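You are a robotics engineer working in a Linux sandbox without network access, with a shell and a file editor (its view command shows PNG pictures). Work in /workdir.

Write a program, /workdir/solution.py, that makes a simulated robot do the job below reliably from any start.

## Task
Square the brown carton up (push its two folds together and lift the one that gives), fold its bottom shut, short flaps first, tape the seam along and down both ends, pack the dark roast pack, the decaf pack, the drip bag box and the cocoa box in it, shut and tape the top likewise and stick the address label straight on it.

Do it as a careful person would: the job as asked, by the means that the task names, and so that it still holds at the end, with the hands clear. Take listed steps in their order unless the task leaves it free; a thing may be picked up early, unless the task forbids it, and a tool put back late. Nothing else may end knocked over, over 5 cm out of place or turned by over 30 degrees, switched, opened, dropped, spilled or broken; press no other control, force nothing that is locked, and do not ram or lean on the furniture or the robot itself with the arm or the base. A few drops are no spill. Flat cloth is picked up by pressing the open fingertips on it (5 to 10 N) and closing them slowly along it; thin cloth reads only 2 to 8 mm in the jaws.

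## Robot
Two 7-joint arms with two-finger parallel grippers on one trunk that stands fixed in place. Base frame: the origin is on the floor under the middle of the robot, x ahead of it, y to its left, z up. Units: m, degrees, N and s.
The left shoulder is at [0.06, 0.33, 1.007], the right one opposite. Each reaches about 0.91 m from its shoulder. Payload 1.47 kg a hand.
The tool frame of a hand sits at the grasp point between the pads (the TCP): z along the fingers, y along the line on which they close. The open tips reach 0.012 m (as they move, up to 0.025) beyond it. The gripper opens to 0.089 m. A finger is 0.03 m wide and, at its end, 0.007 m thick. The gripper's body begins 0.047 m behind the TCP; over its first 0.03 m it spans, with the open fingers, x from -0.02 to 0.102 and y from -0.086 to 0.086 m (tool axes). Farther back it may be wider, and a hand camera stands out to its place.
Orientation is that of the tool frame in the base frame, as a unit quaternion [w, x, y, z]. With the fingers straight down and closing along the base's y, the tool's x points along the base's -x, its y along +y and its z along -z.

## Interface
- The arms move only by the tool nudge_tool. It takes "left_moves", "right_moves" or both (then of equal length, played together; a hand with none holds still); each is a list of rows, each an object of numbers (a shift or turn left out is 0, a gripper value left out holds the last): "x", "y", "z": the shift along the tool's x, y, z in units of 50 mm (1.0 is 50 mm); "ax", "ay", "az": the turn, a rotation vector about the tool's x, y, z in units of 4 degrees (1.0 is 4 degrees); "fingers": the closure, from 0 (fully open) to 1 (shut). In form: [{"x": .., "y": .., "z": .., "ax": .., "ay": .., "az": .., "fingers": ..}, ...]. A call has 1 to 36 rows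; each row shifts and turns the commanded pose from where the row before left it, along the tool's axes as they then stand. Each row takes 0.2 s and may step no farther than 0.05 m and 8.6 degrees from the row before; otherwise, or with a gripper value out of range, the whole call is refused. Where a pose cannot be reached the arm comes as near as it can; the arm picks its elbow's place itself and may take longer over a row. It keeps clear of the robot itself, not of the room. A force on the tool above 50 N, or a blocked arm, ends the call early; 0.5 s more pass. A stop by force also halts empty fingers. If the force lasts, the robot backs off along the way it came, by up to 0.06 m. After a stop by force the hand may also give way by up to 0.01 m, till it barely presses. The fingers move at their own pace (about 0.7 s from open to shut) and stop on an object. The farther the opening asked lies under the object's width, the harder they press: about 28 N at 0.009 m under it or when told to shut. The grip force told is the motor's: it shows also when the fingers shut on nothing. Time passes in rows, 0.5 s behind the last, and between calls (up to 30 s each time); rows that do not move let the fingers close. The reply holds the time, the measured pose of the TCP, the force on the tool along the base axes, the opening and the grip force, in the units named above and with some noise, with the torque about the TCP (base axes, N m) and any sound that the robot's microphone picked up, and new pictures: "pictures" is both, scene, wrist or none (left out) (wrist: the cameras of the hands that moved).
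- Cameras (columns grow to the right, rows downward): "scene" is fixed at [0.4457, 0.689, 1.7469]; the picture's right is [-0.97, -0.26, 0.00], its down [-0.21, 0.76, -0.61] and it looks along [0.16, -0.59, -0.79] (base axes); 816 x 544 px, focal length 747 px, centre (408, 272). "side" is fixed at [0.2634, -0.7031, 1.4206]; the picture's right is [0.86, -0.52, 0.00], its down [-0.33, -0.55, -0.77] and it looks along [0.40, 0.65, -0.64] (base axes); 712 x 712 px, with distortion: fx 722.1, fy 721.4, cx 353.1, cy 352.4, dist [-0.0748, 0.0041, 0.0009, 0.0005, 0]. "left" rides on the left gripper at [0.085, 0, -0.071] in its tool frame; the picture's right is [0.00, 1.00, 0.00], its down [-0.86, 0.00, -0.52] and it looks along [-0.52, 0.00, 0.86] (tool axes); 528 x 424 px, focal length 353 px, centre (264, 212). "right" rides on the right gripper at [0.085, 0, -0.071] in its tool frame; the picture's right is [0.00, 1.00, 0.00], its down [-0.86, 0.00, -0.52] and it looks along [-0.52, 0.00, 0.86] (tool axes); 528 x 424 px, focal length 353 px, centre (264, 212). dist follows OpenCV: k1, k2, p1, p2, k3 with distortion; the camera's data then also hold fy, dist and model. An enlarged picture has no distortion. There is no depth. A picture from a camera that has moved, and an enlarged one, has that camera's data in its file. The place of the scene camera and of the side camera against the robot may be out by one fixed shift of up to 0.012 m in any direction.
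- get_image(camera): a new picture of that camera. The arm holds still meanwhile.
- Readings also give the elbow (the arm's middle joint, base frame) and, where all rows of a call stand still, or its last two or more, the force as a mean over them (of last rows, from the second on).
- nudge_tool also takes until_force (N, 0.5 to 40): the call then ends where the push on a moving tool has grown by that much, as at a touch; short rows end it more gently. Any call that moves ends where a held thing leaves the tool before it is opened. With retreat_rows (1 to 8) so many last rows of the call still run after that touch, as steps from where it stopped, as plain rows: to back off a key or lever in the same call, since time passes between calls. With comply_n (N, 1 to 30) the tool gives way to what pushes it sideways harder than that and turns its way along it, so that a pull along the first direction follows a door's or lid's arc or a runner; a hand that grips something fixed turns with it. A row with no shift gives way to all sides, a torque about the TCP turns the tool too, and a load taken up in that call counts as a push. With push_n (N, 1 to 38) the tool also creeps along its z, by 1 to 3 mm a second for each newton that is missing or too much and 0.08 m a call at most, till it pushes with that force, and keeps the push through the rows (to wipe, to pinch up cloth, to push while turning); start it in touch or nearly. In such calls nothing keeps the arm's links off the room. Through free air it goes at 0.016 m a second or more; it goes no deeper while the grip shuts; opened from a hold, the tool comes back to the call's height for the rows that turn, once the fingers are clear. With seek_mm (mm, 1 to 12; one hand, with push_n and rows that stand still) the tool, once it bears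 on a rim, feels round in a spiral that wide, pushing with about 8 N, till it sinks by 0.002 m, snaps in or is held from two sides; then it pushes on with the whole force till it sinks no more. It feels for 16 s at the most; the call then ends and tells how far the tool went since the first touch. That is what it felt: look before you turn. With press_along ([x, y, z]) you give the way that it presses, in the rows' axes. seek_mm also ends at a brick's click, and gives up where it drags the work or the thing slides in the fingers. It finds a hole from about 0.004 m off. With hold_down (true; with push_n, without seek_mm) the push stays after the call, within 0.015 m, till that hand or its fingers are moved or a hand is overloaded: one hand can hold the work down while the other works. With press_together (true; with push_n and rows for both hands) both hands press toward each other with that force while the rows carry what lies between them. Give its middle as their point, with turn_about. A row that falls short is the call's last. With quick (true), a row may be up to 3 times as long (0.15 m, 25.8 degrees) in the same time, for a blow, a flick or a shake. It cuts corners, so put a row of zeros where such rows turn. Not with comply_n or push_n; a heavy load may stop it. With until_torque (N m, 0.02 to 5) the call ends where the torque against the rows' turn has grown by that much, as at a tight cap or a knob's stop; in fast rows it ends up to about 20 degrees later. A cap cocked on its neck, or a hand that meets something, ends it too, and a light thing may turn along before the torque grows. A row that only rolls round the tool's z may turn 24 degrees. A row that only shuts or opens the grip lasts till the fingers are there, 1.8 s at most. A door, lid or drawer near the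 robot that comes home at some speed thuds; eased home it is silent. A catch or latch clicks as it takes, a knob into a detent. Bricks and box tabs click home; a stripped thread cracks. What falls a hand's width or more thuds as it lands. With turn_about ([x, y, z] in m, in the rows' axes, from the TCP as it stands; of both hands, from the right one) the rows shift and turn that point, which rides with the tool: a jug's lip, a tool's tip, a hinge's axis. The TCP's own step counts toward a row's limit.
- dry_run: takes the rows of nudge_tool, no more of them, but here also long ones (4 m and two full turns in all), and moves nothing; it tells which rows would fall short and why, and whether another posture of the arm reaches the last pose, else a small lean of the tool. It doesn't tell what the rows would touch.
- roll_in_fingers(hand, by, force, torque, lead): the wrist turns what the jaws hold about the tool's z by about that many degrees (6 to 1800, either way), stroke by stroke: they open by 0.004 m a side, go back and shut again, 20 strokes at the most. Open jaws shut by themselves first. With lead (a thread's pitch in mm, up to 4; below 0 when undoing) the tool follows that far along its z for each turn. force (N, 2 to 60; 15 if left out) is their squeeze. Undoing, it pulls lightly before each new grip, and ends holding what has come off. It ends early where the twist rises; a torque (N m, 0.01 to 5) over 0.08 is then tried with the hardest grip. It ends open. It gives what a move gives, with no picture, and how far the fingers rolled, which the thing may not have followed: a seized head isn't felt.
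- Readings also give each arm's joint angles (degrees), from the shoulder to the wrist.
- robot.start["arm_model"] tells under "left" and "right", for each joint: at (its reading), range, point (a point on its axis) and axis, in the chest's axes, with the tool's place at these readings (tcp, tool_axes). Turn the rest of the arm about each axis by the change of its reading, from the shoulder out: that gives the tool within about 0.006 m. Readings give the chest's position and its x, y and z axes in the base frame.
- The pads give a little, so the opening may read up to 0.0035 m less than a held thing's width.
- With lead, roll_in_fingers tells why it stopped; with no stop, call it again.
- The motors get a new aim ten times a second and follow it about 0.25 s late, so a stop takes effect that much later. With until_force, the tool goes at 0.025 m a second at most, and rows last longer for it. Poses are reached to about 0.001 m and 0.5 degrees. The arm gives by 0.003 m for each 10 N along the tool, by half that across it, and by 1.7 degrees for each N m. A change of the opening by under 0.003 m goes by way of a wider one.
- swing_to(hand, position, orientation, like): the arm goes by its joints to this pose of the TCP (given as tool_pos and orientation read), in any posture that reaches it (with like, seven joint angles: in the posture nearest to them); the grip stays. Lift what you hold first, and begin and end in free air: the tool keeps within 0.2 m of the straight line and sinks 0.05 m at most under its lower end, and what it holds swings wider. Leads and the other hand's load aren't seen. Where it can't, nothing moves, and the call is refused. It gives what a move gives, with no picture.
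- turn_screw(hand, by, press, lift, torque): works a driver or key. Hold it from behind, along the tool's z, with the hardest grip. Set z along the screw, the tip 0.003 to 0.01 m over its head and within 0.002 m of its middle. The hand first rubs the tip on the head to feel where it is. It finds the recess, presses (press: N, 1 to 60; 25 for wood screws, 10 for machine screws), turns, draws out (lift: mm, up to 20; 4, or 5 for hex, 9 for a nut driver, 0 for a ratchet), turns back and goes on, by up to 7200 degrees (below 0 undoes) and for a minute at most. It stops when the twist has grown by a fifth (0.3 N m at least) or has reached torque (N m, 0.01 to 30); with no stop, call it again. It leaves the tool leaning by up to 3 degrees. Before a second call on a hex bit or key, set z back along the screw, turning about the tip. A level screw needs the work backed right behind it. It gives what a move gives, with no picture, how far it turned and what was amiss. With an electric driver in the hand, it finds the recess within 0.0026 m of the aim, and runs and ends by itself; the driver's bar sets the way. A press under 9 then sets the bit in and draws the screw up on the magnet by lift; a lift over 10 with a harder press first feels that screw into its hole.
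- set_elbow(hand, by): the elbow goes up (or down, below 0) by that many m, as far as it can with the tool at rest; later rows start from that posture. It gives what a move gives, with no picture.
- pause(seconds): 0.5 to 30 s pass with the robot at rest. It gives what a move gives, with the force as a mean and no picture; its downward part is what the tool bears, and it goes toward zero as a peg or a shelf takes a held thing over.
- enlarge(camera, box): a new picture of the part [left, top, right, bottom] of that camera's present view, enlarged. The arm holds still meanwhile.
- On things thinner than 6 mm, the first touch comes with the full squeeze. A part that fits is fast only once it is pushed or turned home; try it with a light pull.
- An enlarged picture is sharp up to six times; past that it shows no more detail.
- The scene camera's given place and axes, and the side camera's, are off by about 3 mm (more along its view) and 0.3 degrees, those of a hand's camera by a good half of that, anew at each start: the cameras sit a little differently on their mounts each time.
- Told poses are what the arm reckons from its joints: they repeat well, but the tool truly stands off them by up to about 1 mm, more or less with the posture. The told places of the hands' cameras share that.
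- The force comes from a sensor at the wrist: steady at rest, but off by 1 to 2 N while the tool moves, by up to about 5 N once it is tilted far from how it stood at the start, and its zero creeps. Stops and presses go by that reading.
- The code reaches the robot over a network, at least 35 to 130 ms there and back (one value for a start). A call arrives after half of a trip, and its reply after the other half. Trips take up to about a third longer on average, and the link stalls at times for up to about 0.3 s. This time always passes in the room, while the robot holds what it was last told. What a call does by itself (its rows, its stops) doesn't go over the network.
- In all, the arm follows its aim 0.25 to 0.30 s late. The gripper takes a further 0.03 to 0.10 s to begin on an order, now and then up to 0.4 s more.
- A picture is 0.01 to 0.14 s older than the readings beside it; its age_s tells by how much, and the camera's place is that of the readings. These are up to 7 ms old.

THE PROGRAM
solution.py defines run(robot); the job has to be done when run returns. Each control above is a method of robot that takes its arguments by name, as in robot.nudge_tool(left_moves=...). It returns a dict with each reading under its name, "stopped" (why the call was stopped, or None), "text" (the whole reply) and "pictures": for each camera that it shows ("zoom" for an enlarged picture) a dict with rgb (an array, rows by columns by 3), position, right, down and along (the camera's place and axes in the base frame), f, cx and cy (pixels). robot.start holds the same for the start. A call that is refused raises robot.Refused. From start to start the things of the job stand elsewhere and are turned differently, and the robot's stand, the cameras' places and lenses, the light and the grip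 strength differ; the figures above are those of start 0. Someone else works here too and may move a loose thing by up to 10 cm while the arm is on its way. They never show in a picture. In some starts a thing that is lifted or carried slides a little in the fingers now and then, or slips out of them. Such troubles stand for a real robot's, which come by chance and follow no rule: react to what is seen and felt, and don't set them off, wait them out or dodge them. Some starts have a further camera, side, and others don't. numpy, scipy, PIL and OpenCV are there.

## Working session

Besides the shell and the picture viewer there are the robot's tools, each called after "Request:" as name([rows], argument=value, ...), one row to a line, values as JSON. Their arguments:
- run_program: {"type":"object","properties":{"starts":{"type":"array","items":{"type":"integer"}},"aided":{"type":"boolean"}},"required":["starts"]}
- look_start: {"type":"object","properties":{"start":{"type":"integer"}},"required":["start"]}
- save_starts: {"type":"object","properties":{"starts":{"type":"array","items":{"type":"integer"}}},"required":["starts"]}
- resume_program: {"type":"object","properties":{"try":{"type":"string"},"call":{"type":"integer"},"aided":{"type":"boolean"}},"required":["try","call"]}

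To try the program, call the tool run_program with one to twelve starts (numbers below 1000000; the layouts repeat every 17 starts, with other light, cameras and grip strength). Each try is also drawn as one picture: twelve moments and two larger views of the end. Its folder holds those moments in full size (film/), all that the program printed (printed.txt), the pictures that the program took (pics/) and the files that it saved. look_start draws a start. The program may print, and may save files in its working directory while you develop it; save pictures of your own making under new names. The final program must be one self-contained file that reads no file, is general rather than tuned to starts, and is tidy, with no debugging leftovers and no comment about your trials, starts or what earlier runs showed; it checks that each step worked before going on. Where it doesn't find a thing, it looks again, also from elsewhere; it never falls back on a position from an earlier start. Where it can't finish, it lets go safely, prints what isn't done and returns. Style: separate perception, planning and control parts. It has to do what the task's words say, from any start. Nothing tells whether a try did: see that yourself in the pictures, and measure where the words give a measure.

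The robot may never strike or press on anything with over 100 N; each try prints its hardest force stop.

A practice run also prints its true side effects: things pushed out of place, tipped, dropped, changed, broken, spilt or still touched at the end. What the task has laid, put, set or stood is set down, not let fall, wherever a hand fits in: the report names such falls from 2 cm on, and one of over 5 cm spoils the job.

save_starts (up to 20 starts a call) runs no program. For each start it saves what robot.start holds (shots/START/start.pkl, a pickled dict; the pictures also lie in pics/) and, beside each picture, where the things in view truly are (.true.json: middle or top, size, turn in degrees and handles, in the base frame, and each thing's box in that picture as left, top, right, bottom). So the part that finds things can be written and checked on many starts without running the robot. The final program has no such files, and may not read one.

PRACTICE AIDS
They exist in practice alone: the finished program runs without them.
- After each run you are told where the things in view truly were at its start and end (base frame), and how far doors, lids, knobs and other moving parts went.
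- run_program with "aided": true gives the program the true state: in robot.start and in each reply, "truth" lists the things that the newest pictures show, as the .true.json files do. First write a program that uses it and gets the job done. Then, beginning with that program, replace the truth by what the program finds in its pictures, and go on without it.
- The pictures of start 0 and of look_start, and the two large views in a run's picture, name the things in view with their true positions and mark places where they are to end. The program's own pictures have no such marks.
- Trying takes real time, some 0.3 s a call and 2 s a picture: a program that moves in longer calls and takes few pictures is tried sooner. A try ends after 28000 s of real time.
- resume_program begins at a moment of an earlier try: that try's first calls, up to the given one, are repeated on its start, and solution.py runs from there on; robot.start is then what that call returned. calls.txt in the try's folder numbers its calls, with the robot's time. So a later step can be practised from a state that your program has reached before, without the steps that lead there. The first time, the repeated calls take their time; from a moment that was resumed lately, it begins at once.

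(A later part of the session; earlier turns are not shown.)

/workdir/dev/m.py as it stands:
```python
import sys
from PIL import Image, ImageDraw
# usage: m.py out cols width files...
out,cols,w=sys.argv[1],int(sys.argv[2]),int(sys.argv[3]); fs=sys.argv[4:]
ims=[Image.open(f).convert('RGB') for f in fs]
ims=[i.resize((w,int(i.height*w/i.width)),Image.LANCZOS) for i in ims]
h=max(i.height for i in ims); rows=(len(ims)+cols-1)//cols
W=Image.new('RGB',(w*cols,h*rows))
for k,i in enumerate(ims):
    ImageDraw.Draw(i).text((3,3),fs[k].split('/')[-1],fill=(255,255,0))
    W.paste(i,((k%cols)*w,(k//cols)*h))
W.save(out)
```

Request:
resume_program(try="055_start7", call=337, aided=true)

```text
start 7: the program ran to its end; ended at 690 s after 18 calls; force stops 0; side effects: parcel label is still touched; picture: runs/057_start7/film.png
truly, at the start (base frame, m): brown carton middle [0.655, 0.1, 0.742], turned -90.0 degrees; dark roast pack middle [0.588, 0.28, 0.762], turned -95.0 degrees; brown carton inside top [0.605, 0.099, 0.838], turned -90.0 degrees; decaf pack middle [0.587, -0.27, 0.762], turned -26.0 degrees; drip bag box middle [0.876, 0.254, 0.76], turned -134.0 degrees; cocoa box middle [0.754, -0.317, 0.761], turned -1.0 degrees; address label middle [0.636, 0.43, 0.815], turned -94.0 degrees; brown carton back bottom flap middle [0.551, -0.091, 0.752], turned to 0.0 degrees (shut 90.0, open 0.0); brown carton right bottom flap middle [0.555, -0.106, 0.745], turned to -0.0 degrees (shut 90.0, open 0.0); brown carton back wall middle [0.655, -0.09, 0.752], turned to 178.0 degrees (shut 90.0, open 0.0); brown carton right wall middle [0.655, -0.106, 0.745], turned to 2.0 degrees (shut 90.0, open 0.0); brown carton front bottom flap middle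 [0.551, 0.099, 0.742], turned to 0.0 degrees (shut 90.0, open 0.0); brown carton left bottom flap middle [0.555, 0.114, 0.749], turned to 0.0 degrees (shut 90.0, open 0.0); brown carton left wall middle [0.654, 0.115, 0.749], turned to 2.0 degrees (shut 90.0, open 0.0); brown carton back top flap middle [0.759, -0.09, 0.752], turned to 0.0 degrees (shut 90.0, open 0.0); brown carton right top flap middle [0.755, -0.105, 0.745], turned to -0.0 degrees (shut 90.0, open 0.0)
truly, at the end (base frame, m): brown carton middle [0.684, 0.031, 0.797], turned -38.0 degrees; address label middle [0.647, -0.007, 0.953], turned -127.0 degrees; brown carton left top flap middle [0.577, -0.006, 0.849], turned to 89.8 degrees (shut 90.0, open 0.0); brown carton front top flap middle [0.654, -0.007, 0.853], turned to 90.1 degrees (shut 90.0, open 0.0); brown carton back top flap middle [0.598, -0.087, 0.853], turned to 90.1 degrees (shut 90.0, open 0.0); brown carton right top flap middle [0.675, -0.087, 0.849], turned to 89.8 degrees (shut 90.0, open 0.0); brown carton left wall middle [0.538, 0.022, 0.797], turned to 88.3 degrees (shut 90.0, open 0.0); brown carton back wall middle [0.568, -0.124, 0.797], turned to 91.7 degrees (shut 90.0, open 0.0); brown carton right wall middle [0.713, -0.116, 0.797], turned to 88.3 degrees (shut 90.0, open 0.0); leaflet middle [0.996, -0.073, 0.873], turned -76.0 degrees; red tape gun middle [0.693, -0.434, 0.769], turned -2.0 degrees
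truly, parts that move: brown carton back bottom flap turns from 90 (shut) to 0 (open) degrees: 0 at the start, 0 to 0 on the way, 0 at the end; brown carton right bottom flap turns from 90 (shut) to 0 (open) degrees: -0 at the start, -0 to -0 on the way, -0 at the end; brown carton back wall turns from 90 (shut) to 0 (open) degrees: 178 at the start, 91.7 to 178 on the way, 91.7 at the end; brown carton right wall turns from 90 (shut) to 0 (open) degrees: 2 at the start, 2 to 88.3 on the way, 88.3 at the end; brown carton front bottom flap turns from 90 (shut) to 0 (open) degrees: 0 at the start, 0 to 0 on the way, 0 at the end; brown carton left bottom flap turns from 90 (shut) to 0 (open) degrees: 0 at the start, 0 to 0 on the way, 0 at the end; brown carton left wall turns from 90 (shut) to 0 (open) degrees: 2 at the start, 2 to 88.3 on the way, 88.3 at the end; brown carton back top flap turns from 90 (shut) to 0 (open) degrees: 0 at the start, 0 to 90.1 on the way, 90.1 at the end
1 pic scene C[684 31 797] y-38 t90 kt=90 ft=90 lt=90 rt=90 rw=88
      true box [ 0.626  -0.0465  0.797 ] -38.0 [('back wall', [0.568, -0.124, 0.797], 91.7), ('left wall', [0.538, 0.022, 0.797], 88.3), ('right wall', [0.713, -0.116, 0.797], 88.3)]
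2 t668.7/10 l[535 437 824] F[-0.4 1.2 -0.4] w28 q[-8 43 -20 148 -30 -82 -82] 
       C[684 31 797] y-38 t90 kt=90 ft=90 lt=90 rt=90 rw=88
3 t669.7/11  
4 pic left C[684 31 797] y-38 t90 kt=90 ft=90 lt=90 rt=90 rw=88
5 t672.2/15 l[574 435 822] F[-0.6 0.8 -0.6] w28 q[-9 48 -16 140 -26 -84 -82] 
6 pic left C[684 31 797] y-38 t90 kt=90 ft=90 lt=90 rt=90 rw=88
7 t673.5/18 l[574 435 822] F[-0.6 0.7 -0.3] w8 q[-9 48 -16 140 -26 -84 -82] 
8 t674.5/20 l[575 435 827] F[-0.4 0.8 6.0] w1 q[-9 48 -16 140 -26 -85 -82] 
9 pic left C[684 31 797] y-38 t90 kt=90 ft=90 lt=90 rt=90 rw=88
10 t676.8/28 l[563 436 859] F[-0.6 1.2 -0.6] w0 q[-9 47 -16 142 -26 -92 -83] 
11 pic left C[684 31 797] y-38 t90 kt=90 ft=90 lt=90 rt=90 rw=88
{'name': 'address label', 'centre': [0.621, 0.431, 0.839], 'size': [0.092, 0.11, 0.0], 'yaw': -94.0, 'tilt': 24, 'foot_top_z': [0.819, 0.86], 'clock': None}
12 t678.8/34 l[553 435 979] F[-0.5 1.2 -0.2] w0 q[-7 19 -23 152 -35 -75 -78] 
13 pic left C[684 31 797] y-38 t90 kt=90 ft=90 lt=90 rt=90 rw=88
{'name': 'address label', 'centre': [0.61, 0.431, 0.959], 'size': [0.092, 0.11, 0.0], 'yaw': -94.0, 'tilt': 26, 'foot_top_z': [0.937, 0.98], 'clock': None}
14 t683.7/47 l[605 26 982] F[-0.6 0.4 -0.5] w0 q[20 20 1 133 -23 -44 -79] 
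15 pic left C[684 31 797] y-38 t90 kt=90 ft=90 lt=90 rt=90 rw=88
{'name': 'address label', 'centre': [0.647, -0.008, 0.953], 'size': [0.092, 0.11, 0.0], 'yaw': -127.0, 'tilt': 34, 'foot_top_z': [0.924, 0.981], 'clock': None} [ 0.6543 -0.0103  0.8555]
16 t686.9/56 r[599 -137 988] F[1.0 -0.9 0.4] w55 q[108 -79 -89 132 36 8 -118] 
17 pic right C[684 31 797] y-38 t90 kt=90 ft=90 lt=90 rt=90 rw=88
18 t690.0/64 r[451 -300 1080] F[0.5 0.1 -0.2] w55 q[-4 -33 7 135 3 58 2]
```

```bash
cd /workdir; python3 dev/m.py v/a.png 3 430 $(ls runs/057_start7/pics/*.png | tail -n +2)
```

```text
(no output)
```

View /workdir/v/a.png

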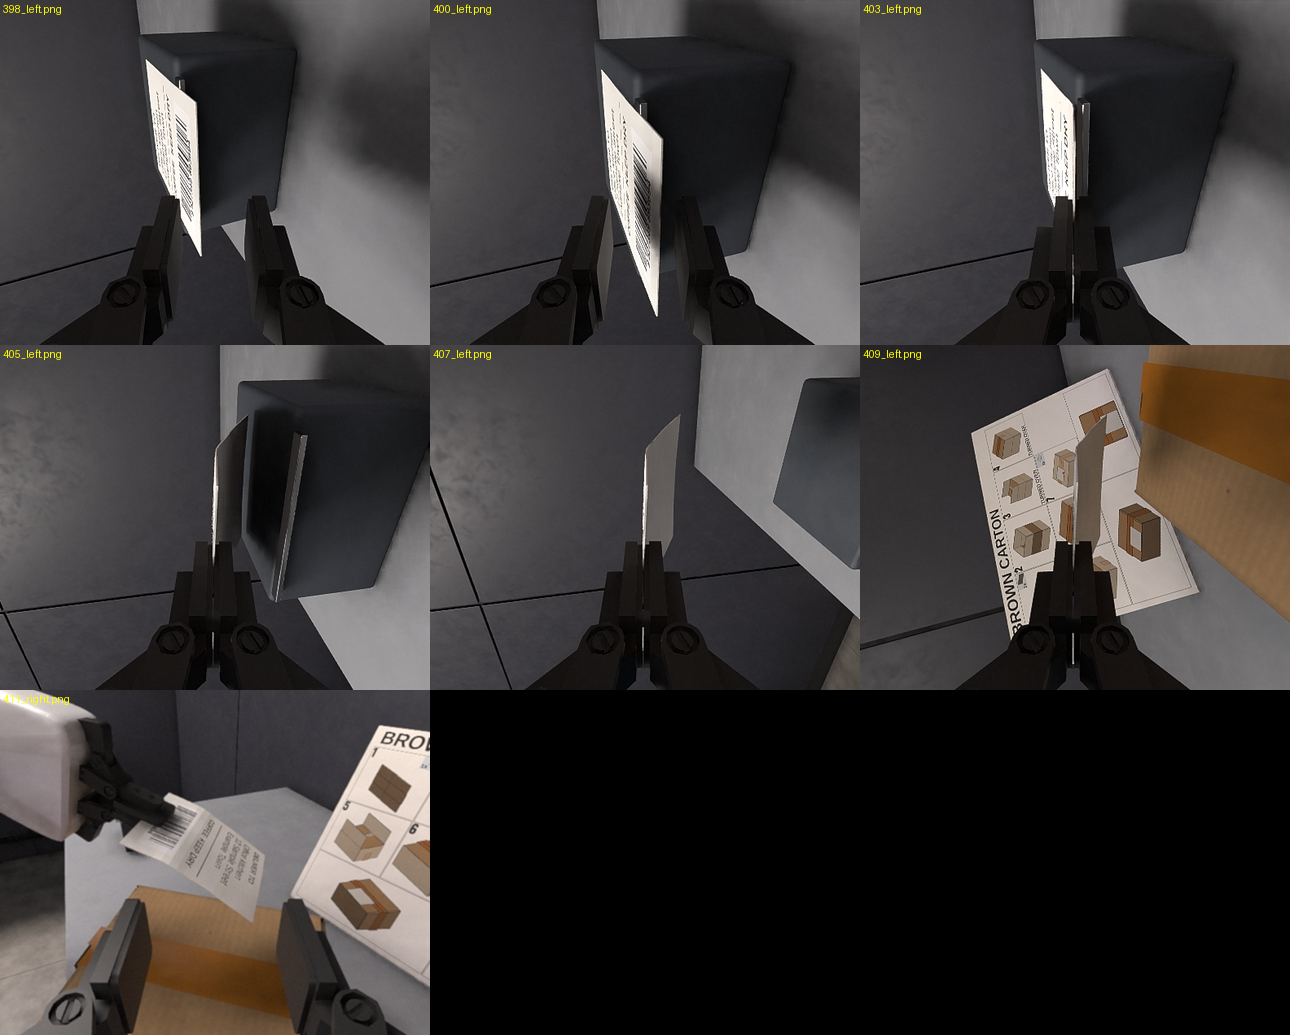

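```bash
cd /workdir; ls src dev runs | head -150
```

```text
dev:
base.py
e1.py
e10.py
e11.py
e12.py
e13.py
e14.py
e15.py
e16.py
e17.py
e18.py
e19.py
e2.py
e3.py
e4.py
e5.py
e6.py
e7.py
e8.py
e9.py
grid.py
k.py
kin.py
lay.py
lib2.py
log.sh
m.py
off.py
rect.py

runs:
002_start0
003_start0
004_start7
005_start7
006_start7
007_start7
008_start7
009_start7
010_start7
011_start7
012_start7
013_start7
014_start7
015_start7
016_start7
017_start7
018_start7
019_start7
020_start7
021_start7
022_start7
023_start7
024_start7
025_start7
026_start7
027_start7
028_start7
029_start7
030_start7
031_start7
032_start7
033_start7
034_start7
035_start7
036_start7
037_start7
038_start7
039_start7
040_start7
041_start7
042_start7
043_start7
044_start7
045_start7
046_start7
047_start7
048_start7
049_start7
050_start7
051_start7
052_start7
053_start7
054_start7
055_start7
056_start7
057_start7

src:
a_geom.py
c_plan.py
d_ctrl.py
dev.py
e_job.py
mk.sh
x1.py
x2.py
x3.py
x4.py
x5.py
x6.py
x7.py
x8.py
x9.py
```

```bash
cd /workdir/src; cat a_geom.py c_plan.py
```

```text
"""Erect a carton, tape its bottom, pack four goods in it, tape its top and label it.

The parts, in order: measures and geometry, perception, planning, control, and the job itself.
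Lengths are in metres, angles in degrees, forces in newtons, and places in the base frame.
"""
import math

import cv2
import numpy as np
from scipy.optimize import least_squares
from scipy.spatial.transform import Rotation

# ----------------------------------------------------------------------------------------------
# Measures and geometry
# ----------------------------------------------------------------------------------------------
X, Y, Z = np.eye(3)
SIGNS = np.array([[i, j, k] for i in (-1, 1) for j in (-1, 1) for k in (-1, 1)])
RING = np.array([[-1, -1, 0], [1, -1, 0], [1, 1, 0], [-1, 1, 0]])
HANDS = ('left', 'right')
SIDE = {'left': 1, 'right': -1}
TABLE, TABLE_EDGE = 0.74, 0.49

LONG, SHORT, FLAP, CARD = 0.22, 0.19, 0.095, 0.0035     # inner wall lengths, flap depth, thickness
LONG_HINGE, SHORT_HINGE = 0.056, 0.052                  # heights of the flaps' creases over mid-wall
END, FLANK = LONG / 2 + CARD, SHORT / 2 + CARD          # outer faces, from the carton's middle
LID, RIM = LONG_HINGE + CARD / 2, LONG_HINGE + FLAP         # a shut and an open end, from the middle

GOODS = {'dark roast pack': (0.100, 0.055, 0.044), 'decaf pack': (0.100, 0.055, 0.044),
         'drip bag box': (0.085, 0.055, 0.040), 'cocoa box': (0.075, 0.050, 0.042)}
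LABEL_LENGTH, LABEL_WIDTH, FEEDER_TOP = 0.110, 0.092, 0.815

# The gun's frame lies in the axis of its roll: x toward the nose, z up as it lies.
GUN_GRIP = np.array([-0.079, -0.026, 0.006])
GUN_ROLLER = np.array([0.106, -0.059, 0.001])
GUN_MIDDLE, ROLLER_RADIUS = TABLE + 0.029, 0.012

FULL_WIDTH, TIP = 0.0888, 0.0245                        # open jaws; shut fingertips beyond the TCP
TIP_CORNERS = np.array([[i * x, j * y, z] for x, y, z in ((0.016, 0.006, TIP), (0.008, 0.013, 0.015))
                        for i in (-1, 1) for j in (-1, 1)])


class Trouble(Exception):
    """A step did not go as it should."""


def cos(degrees):
    return math.cos(math.radians(degrees))


def sin(degrees):
    return math.sin(math.radians(degrees))


def unit(v):
    return np.asarray(v, float) / np.linalg.norm(v)


def wrap(degrees, period=360):
    return (degrees + period / 2) % period - period / 2


def heading(azimuth):
    return np.array([cos(azimuth), sin(azimuth), 0.0])


def azimuth_of(v):
    return math.degrees(math.atan2(v[1], v[0]))


def rot(axis, degrees):
    return Rotation.from_rotvec(unit(axis) * math.radians(degrees)).as_matrix()


def frame(z, x):
    """The axes (as columns) with this z and with x as near as can be to the one given."""
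    z = unit(z)
    x = unit(x - z * (x @ z))
    return np.column_stack([x, np.cross(z, x), z])


def ramp(value, *knots):
    """The piecewise straight function through the (input, output) knots."""
    return float(np.interp(value, *zip(*knots)))


def sweep(start, end, step):
    """Values after start up to end, no farther apart than step."""
    return np.linspace(start, end, 1 + max(1, math.ceil(abs(end - start) / step)))[1:]


class Place:
    """Where a thing is: a point of it and its axes, turned by yaw and then pitched about its y."""

    def __init__(self, point, yaw, pitch=0.0):
        self.point, self.yaw, self.pitch = np.array(point, float), float(yaw), float(pitch)
        self.axes = rot(Z, yaw) @ rot(Y, pitch)
        self.x, self.y, self.z = self.axes.T

    def at(self, x=0.0, y=0.0, z=0.0):
        return self.point + self.axes @ (x, y, z)

    def gap_to(self, other):
        return float(np.linalg.norm((self.point - other.point)[:2]))


class Block(Place):
    """A box round a place, of this length, width and height."""

    def __init__(self, point, yaw, size):
        super().__init__(point, yaw)
        self.size = np.array(size, float)
        self.top = self.point[2] + self.size[2] / 2

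    @classmethod
    def standing(cls, point, yaw, size):
        return cls((point[0], point[1], TABLE + size[2] / 2), yaw, size)

    def moved(self, shift):
        return Block(self.point + shift, self.yaw, self.size)

    def corners(self):
        return self.point + (SIGNS * self.size / 2) @ self.axes.T

    def outline(self):
        """Points round its foot."""
        edges = np.concatenate([np.linspace(a, b, 8, endpoint=False) for a, b in zip(RING, np.roll(RING, -1, 0))])
        return self.point * (1, 1, 0) + (edges * self.size / 2) @ self.axes.T + (TABLE + 0.003) * Z

    def distance(self, points):
        """How far the nearest of the points stays from it."""
        return float((np.abs((points - self.point) @ self.axes) - self.size / 2).max(-1).min())

    def clearance(self, other):
        return min(self.distance(other.outline()), other.distance(self.outline()))


# ----------------------------------------------------------------------------------------------
# Planning: poses (point, axes) of the hands and paths made of them
# ----------------------------------------------------------------------------------------------
# The carton is worked on with its seam aslant: so the gun meets both end walls nearly head-on,
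# within reach of the right arm, and the left arm stays out of its way.
WORK_YAW = -42.0
START_LEG, END_LEG = 0.050, 0.045       # how far down the end walls the roller goes
SHOULDERS = {hand: np.array([0.06, 0.33 * SIDE[hand], 1.007]) for hand in HANDS}
READY_POSTURE = [0.0, -33.0, 0.0, 135.0, 0.0, 58.0, 0.0]        # joint angles of either arm
ELBOW_OUT_POSTURE = [-35.0, 40.0, 45.0, 80.0, 80.0, 35.0, 100.0]   # of the right arm, before taping
CAMERA_POINT = np.array([0.085, 0.0, -0.071])
CAMERA_AXES = np.array([[0.0, 1.0, 0.0], [-0.855, 0.0, -0.519], [-0.519, 0.0, 0.855]]).T


def work_place(label):
    """Where the carton stands: before the robot, with room for a good between it and the feeder."""
    return Place((0.612, np.clip(label.point[1] - 0.32, -0.08, -0.04), TABLE), WORK_YAW)


def leaning(toward=0.0, tilt=0.0, camera=0.0):
    """Fingers down with the camera toward one azimuth, then the wrist leant toward another."""
    return rot(heading(toward + 90), tilt) @ frame(-Z, heading(camera))


def shifted(pose, shift):
    return pose[0] + shift, pose[1]


def closure(width):
    return float(np.clip(1 - width / FULL_WIDTH, 0, 1))


def tip_length(width):
    """How far the fingertips reach beyond the TCP at this opening."""
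    return TIP + 0.070 * width - 2.364 * width ** 2


def stretch(hand, pose):
    """The share of the arm's reach that a pose takes."""
    return np.linalg.norm(pose[0] - 0.25 * pose[1][:, 2] - SHOULDERS[hand]) / 0.735


def raised(hand, pose, height):
    """The pose moved up to a height, and leant toward the shoulder as far as the reach needs."""
    point = pose[0] * (1, 1, 0) + height * Z
    axis = heading(azimuth_of(SHOULDERS[hand] - point) + 90)
    poses = [(point, rot(axis, tilt) @ pose[1]) for tilt in range(0, 45, 3)]
    return next((pose for pose in poses if stretch(hand, pose) < 0.955), poses[-1])


def ready_pose(hand):
    return np.array([0.45, 0.30 * SIDE[hand], 1.08]), leaning(180, 20)


def viewing(eye, target, up=Z):
    """The pose that puts a hand's camera at eye, looking at target."""
    along, down = frame(np.subtract(target, eye), -up).T[[2, 0]]
    axes = Rotation.from_matrix(np.column_stack([np.cross(down, along), down, along]) @ CAMERA_AXES.T).as_matrix()
    return eye - axes @ CAMERA_POINT, axes


def touching(point, normal, axes):
    """Shut fingertips, centred over point, just touch the face that has this outward normal."""
    middle = axes[:, 2] * TIP
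    return point - middle + normal * ((middle - TIP_CORNERS @ axes.T) @ normal).max(), axes


def pivoting(point, normal, axes):
    """The foremost corner of the shut fingertips is at point."""
    corners = TIP_CORNERS[:4] @ axes.T
    return point - corners[np.argmin(corners @ normal)], axes


CLAMP_WIDTH, CLAMP_ROLL = FULL_WIDTH, 15


def clamp_poses(box, gap, grip):
    """The open right hand square on one long wall and the left fingertip as a pivot opposite it."""
    axes = box.axes @ rot(Y, CLAMP_ROLL) @ frame(Y, -Z)
    right = box.at(grip[0], -FLANK - gap - tip_length(CLAMP_WIDTH), grip[1]), axes
    toward = 90 + ramp(box.yaw, (-47, -8), (-15, 0))
    left = pivoting(box.at(grip[0], FLANK + gap, grip[1]), box.y, leaning(toward, 57, toward - 90))
    return {'left': left, 'right': right}


def clamp_approach(box, grip):
    """Where the hands come from, and go to, over the things on the table."""
    poses = clamp_poses(box, 0.02, grip)
    return {'left': shifted(poses['left'], 0.08 * (Y + Z) - 0.03 * X),
            'right': shifted(poses['right'], 0.10 * Z - 0.02 * box.y)}


def resting_height(pitch, bottom):
    """How high the middle of a carton on the table is; bottom is how far that end stands out."""
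    upright = cos(pitch)
    return TABLE + END * abs(sin(pitch)) + (RIM * upright if upright > 0 else -bottom * upright)


def stand_up_path(tube, work):
    """From lying on a short wall to standing bottom-up at the work place, just off the table."""
    path = []
    for t in sweep(0, 1, 1 / 18):
        point = tube.point + t * (work.point - tube.point) * X
        point[2] = resting_height(90 * t - 90, RIM) + ramp(t, (0, 0.015), (0.3, 0.03), (1, 0.055))
        path.append(Place(point, tube.yaw, 90 * t - 90))
    start, end = path[-1].point, work.point + (RIM + 0.055) * Z
    return path + [Place(start + min(1, 1.6 * t) * (end - start), tube.yaw + t * (work.yaw - tube.yaw))
                   for t in sweep(0, 1, 1 / 12)]


def turn_over_path(box, work):
    """From bottom-up to upright at the work place, just off the table."""
    path = []
    for t in sweep(0, 1, 1 / 36):
        point = box.point + min(1, 3 * t) * (work.point - box.point) - 0.04 * sin(180 * t) * box.x
        point[2] = resting_height(-180 * t, LID) + ramp(t, (0, 0.02), (0.1, 0.05))
        path.append(Place(point, box.yaw + min(1, 3 * t) * (work.yaw - box.yaw), -180 * t))
    return path


def short_flap_pose(box, end, angle, lift=0.0):
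    """The right fingertips bear down on the edge of a short flap that is folded by angle."""
    inward = -end * box.x
    along, outer = Z * cos(angle) + inward * sin(angle), Z * sin(angle) - inward * cos(angle)
    axes = leaning(box.yaw - 90, ramp(angle, (25, 20), (80, 5)), box.yaw)
    edge = (box.at(end * LONG / 2, 0, SHORT_HINGE) + along * (FLAP - ramp(angle, (50, 0), (95, 0.006)))
            + outer * CARD * min(1, 0.5 + angle / 10) + inward * ramp(angle, (0, 0), (5, 0.0015), (25, 0)))
    press = ramp(angle, (20, 0.007), (45, 0.0035), (90, 0.0023))
    return edge + (lift - press) * Z - axes @ (0, -0.006 * np.sign(axes[2, 1]), TIP), axes


def short_flaps_hold(box, height):
    """The open left hand bridges both short flaps, beside the right long flap's sweep."""
    axes = leaning(box.yaw + 180, ramp(height, (0.04, 0), (0.12, 14)), box.yaw + 90)
    return box.at(0, 0.03, SHORT_HINGE + CARD + height) - axes[:, 2] * tip_length(FULL_WIDTH), axes


def flap_hand(box, hand):
    return leaning(90, 45, 0) if hand == 'left' else leaning(box.yaw - 90, 45, box.yaw)


def long_flap_pose(box, hand, angle, gap, along=0.0):
    """A hand's fingertips over the outer face of its long flap, which is folded by angle."""
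    inward = -SIDE[hand] * box.y
    up, outer = Z * cos(angle) + inward * sin(angle), Z * sin(angle) - inward * cos(angle)
    point = box.at(along, SIDE[hand] * SHORT / 2, LONG_HINGE) + up * ramp(angle, (40, 0.073), (90, 0.055))
    return touching(point + outer * (CARD + gap), outer, flap_hand(box, hand))


SEAM_HOLD_WIDTH = 0.066


def seam_hold(box, height):
    """The half-open left hand astride the seam, on the half that the gun comes to last."""
    axes = leaning(box.yaw + 180, 25, box.yaw)
    return box.at(-0.05, 0, LID + height + 0.016 * sin(25)) - axes[:, 2] * tip_length(SEAM_HOLD_WIDTH), axes


def flank_hold(box, height):
    """The shut left hand on the left long flap, clear of the gun's track."""
    return touching(box.at(-0.03, 0.072, LID + height), Z, flap_hand(box, 'left'))


GUN_WAYPOINT = np.array([0.50, -0.38, 1.08]), leaning(-90, 30)
GUN_HANGING = np.array([0.44, -0.27, 1.20]), frame(Y, -Z)
GUN_STOP = np.array([0.428, -0.06, 1.10]), frame(-Y, X)          # the left hand, facing its side plate
GUN_PLATE = GUN_MIDDLE + GUN_GRIP[2] - TABLE                     # that plate, from the gripping TCP


def gun_grasp(gun, height=0.0):
    return gun.at(*GUN_GRIP) + height * Z, frame(-Z, gun.x)


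class Track:
    """The right hand's poses that lead the gun's roller up one end wall, along the seam and down
    the other. Depth is how far the roller is aimed into the card; swing leans the gun toward the
    start wall."""

    START_SWING, END_SWING = 62, -72

    def __init__(self, box):
        self.box, self.roller = box, (GUN_ROLLER - GUN_GRIP) * (1, -1, -1)

    def lengthen(self, early):
        """Allow for a roller that has met the start wall sooner than planned."""
        self.roller[0] += early / sin(self.START_SWING)

    def pose(self, x, z, swing):
        axes = self.box.axes @ rot(Y, swing) @ frame(Y, -Z)
        return self.box.at(x, 0, z) - axes @ self.roller, axes

    def above(self):
        return self.pose(0.05, LID + 0.12, 0)

    def before(self):
        return self.pose(END + 0.045, LID + 0.08, 35)

    def after(self):
        return self.pose(-END - 0.06, LID + 0.05, -10)

    def start_wall(self, down, depth):
        return self.pose(END + ROLLER_RADIUS - depth, LID - down, self.START_SWING)

    def top(self, x, depth):
        return self.pose(x, LID + ROLLER_RADIUS - depth, 0)

    def end_wall(self, down, depth, swing=END_SWING):
        return self.pose(-END - ROLLER_RADIUS + depth, LID - down, swing)

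    def corner(self, side, rise, depth, swing):
        radius = ROLLER_RADIUS + 0.003 - depth
        return self.pose(side * (END - 0.003 + radius * cos(rise)), LID - 0.003 + radius * sin(rise), swing)

    def first_corner(self, wall_depth, top_depth):
        return [self.corner(1, rise, ramp(rise, (0, wall_depth), (30, top_depth)),
                            ramp(rise, (15, self.START_SWING), (90, 10))) for rise in sweep(0, 90, 10)]

    def second_corner(self, top_depth, wall_depth):
        return [self.corner(-1, rise, ramp(rise, (45, wall_depth), (90, top_depth)),
                            ramp(rise, (0, -50), (45, -20), (90, 0))) for rise in sweep(90, 0, 10)]


# The goods: where they may lie, how they are slid aside and how they are picked up

BACK_OF_TABLE = Block.standing((1.08, 0.0), 0, (0.4, 2.0, 0.4))      # where the leaflet stands


def hand_points(pose, width):
    """Points all over a hand."""
    half = width / 2
    parts = [((-0.037, -0.052, -0.19), (0.037, 0.052, -0.047)), ((-0.058, -0.03, -0.12), (0.108, 0.03, -0.066)),
             ((-0.018, -0.055 - 0.36 * width, -0.09), (0.018, 0.055 + 0.36 * width, -0.05))]
    for side in (-1, 1):
        parts += [((-0.016, side * half, -0.012), (0.016, side * (half + 0.013), tip_length(width))),
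                  ((-0.018, side * half, -0.05), (0.018, side * (half + 0.024), -0.012))]
    points = np.concatenate([np.stack(np.meshgrid(*np.linspace(low, high, 5).T), -1).reshape(-1, 3) for low, high in parts])
    return pose[0] + points @ pose[1].T


def fits(hand, pose, width, obstacles, margin=0.005):
    """The arm reaches the pose, its wrist is not wound up, and the hand touches nothing."""
    outward = azimuth_of(pose[0] - SHOULDERS[hand])
    if stretch(hand, pose) > 0.985 or abs(wrap(azimuth_of(pose[1][:, 0]) - outward)) > 135:
        return False
    points = hand_points(pose, width)
    return all(block.distance(points) > margin for block in obstacles)


def hand_for(block):
    return 'left' if block.point[1] > -0.05 else 'right'


def carton_block(box):
    return Block.standing(box.point, box.yaw, (2 * END, 2 * FLANK, box.point[2] + RIM - TABLE))


def feeder_block(label):
    return Block.standing(label.at(0.028), label.yaw, (0.12, 0.12, FEEDER_TOP - TABLE))


def label_block(label):
    return Block.standing(label.point, label.yaw, (LABEL_LENGTH, LABEL_WIDTH, FEEDER_TOP + 0.003 - TABLE))


def gun_blocks(gun):
    return [Block.standing(gun.at(-0.12, -0.026), gun.yaw, (0.14, 0.025, 0.045)),
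            Block.standing(gun.at(0.032, -0.008), gun.yaw, (0.175, 0.126, 0.058))]


def work_room(flat, work):
    """The parts of the table that must be free while the carton is squared up and turned."""
    return [Block.standing(flat.point, flat.yaw, (0.06, LONG + SHORT + 0.10, 0.1)),
            Block.standing(work.point, work.yaw, (2 * END + 0.08, 2 * FLANK + 0.08, 0.1)),
            Block.standing(work.at(0, -0.2), work.yaw, (0.21, 0.3, 0.1))]


STACK_GRIP, STACK_GAP = 0.041, 0.007      # from the carton's middle: a packing hand, a good's inner end
GOOD_GRIP_DEPTH, GOOD_GRIP_PLAY = 0.008, 0.016


def good_grasp(good, camera):
    """The hand over the good, with its camera toward one end: the hand's back then clears the carton."""
    offset = good.size[0] / 2 + STACK_GAP - STACK_GRIP
    point = good.point + offset * heading(camera) + (good.size[2] / 2 - GOOD_GRIP_DEPTH) * Z
    return point, leaning(camera=camera)


def find_grasp(hand, good, obstacles):
    """A free grasp from which the good can be lifted straight up, or None."""
    if any(good.clearance(block) < 0.002 for block in obstacles if block.top > good.top + 0.02):
        return None
    outward = azimuth_of(good.point - SHOULDERS[hand])
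    for camera in sorted((good.yaw, good.yaw + 180), key=lambda azimuth: abs(wrap(azimuth - outward))):
        if fits(hand, good_grasp(good, camera), good.size[1] + GOOD_GRIP_PLAY, obstacles + [BACK_OF_TABLE]):
            return good_grasp(good, camera)
    return None


def find_slide(hand, good, in_the_way, obstacles, acceptable):
    """The shortest slide over the table to an acceptable place: the pose of shut fingertips on
    the good's top and their shift, or None."""
    inward = azimuth_of(SHOULDERS[hand] - good.point)
    presses = [touching(good.at(z=good.size[2] / 2), Z, leaning(toward, tilt, inward + 180))
               for toward, tilt in ((inward, 0), (inward, 20), (inward, 38), (90 * SIDE[hand], 25))]
    presses = [pose for pose in presses if fits(hand, pose, 0, obstacles)]
    near = [(block, min(0.008, good.clearance(block) - 0.001)) for block in in_the_way]
    directions = list(range(0, 360, 15))
    for length in sweep(0.01, 0.3, 0.01):
        found = []
        for direction in directions[:]:
            shift = length * heading(direction)
            there = good.moved(shift)
            if any(there.clearance(block) < least for block, least in near):
                directions.remove(direction)
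            elif (there.outline()[:, 0].min() > TABLE_EDGE + 0.002 and abs(there.point[1]) < 0.5
                  and acceptable(there) and acceptable(good.moved(shift * (1 + 0.012 / length)))):
                found += [(min(there.clearance(block) for block in obstacles), pose, shift * (1 + 0.008 / length))
                          for pose in presses if fits(hand, shifted(pose, shift), 0, obstacles)][:1]
        if found:
            return max(found, key=lambda option: option[0])[1:]
    return None


def stack_pose(box, hand, good, below):
    """Where a hand sets a good down: each hand has one end of the carton, and its camera points
    to the other end."""
    floor = box.point[2] - SHORT_HINGE + CARD / 2 + below
    point = box.at(-SIDE[hand] * (good.size[0] / 2 + STACK_GAP))
    return good_grasp(Block((*point[:2], floor + good.size[2] / 2), box.yaw, good.size), box.yaw + 90 - 90 * SIDE[hand])


def good_view(hand, good):
    """A hand's camera nearly over a good, higher than the carton."""
    outward = unit((good.point - SHOULDERS[hand]) * (1, 1, 0))
    back = max(0.03, np.linalg.norm((good.point - SHOULDERS[hand])[:2]) - 0.62)
    return viewing(good.point - back * outward + 0.36 * Z, good.point - 0.03 * outward, outward)


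# The label is pinched by the end that overhangs the feeder, and goes on the left flap

LABEL_PINCH, LABEL_ASIDE = 0.017, 0.046


def label_hold(label, tilt, ahead=0.0, height=0.0):
    """The left fingertips round the near end of a label that lies at this place."""
    axes = frame(label.x * cos(tilt) - Z * sin(tilt), -label.y)
    return label.at(LABEL_PINCH - LABEL_LENGTH / 2 + ahead, 0, height) - TIP * axes[:, 2], axes


def label_spot(box):
    return Place(box.at(0, LABEL_ASIDE, LID), box.yaw)
```

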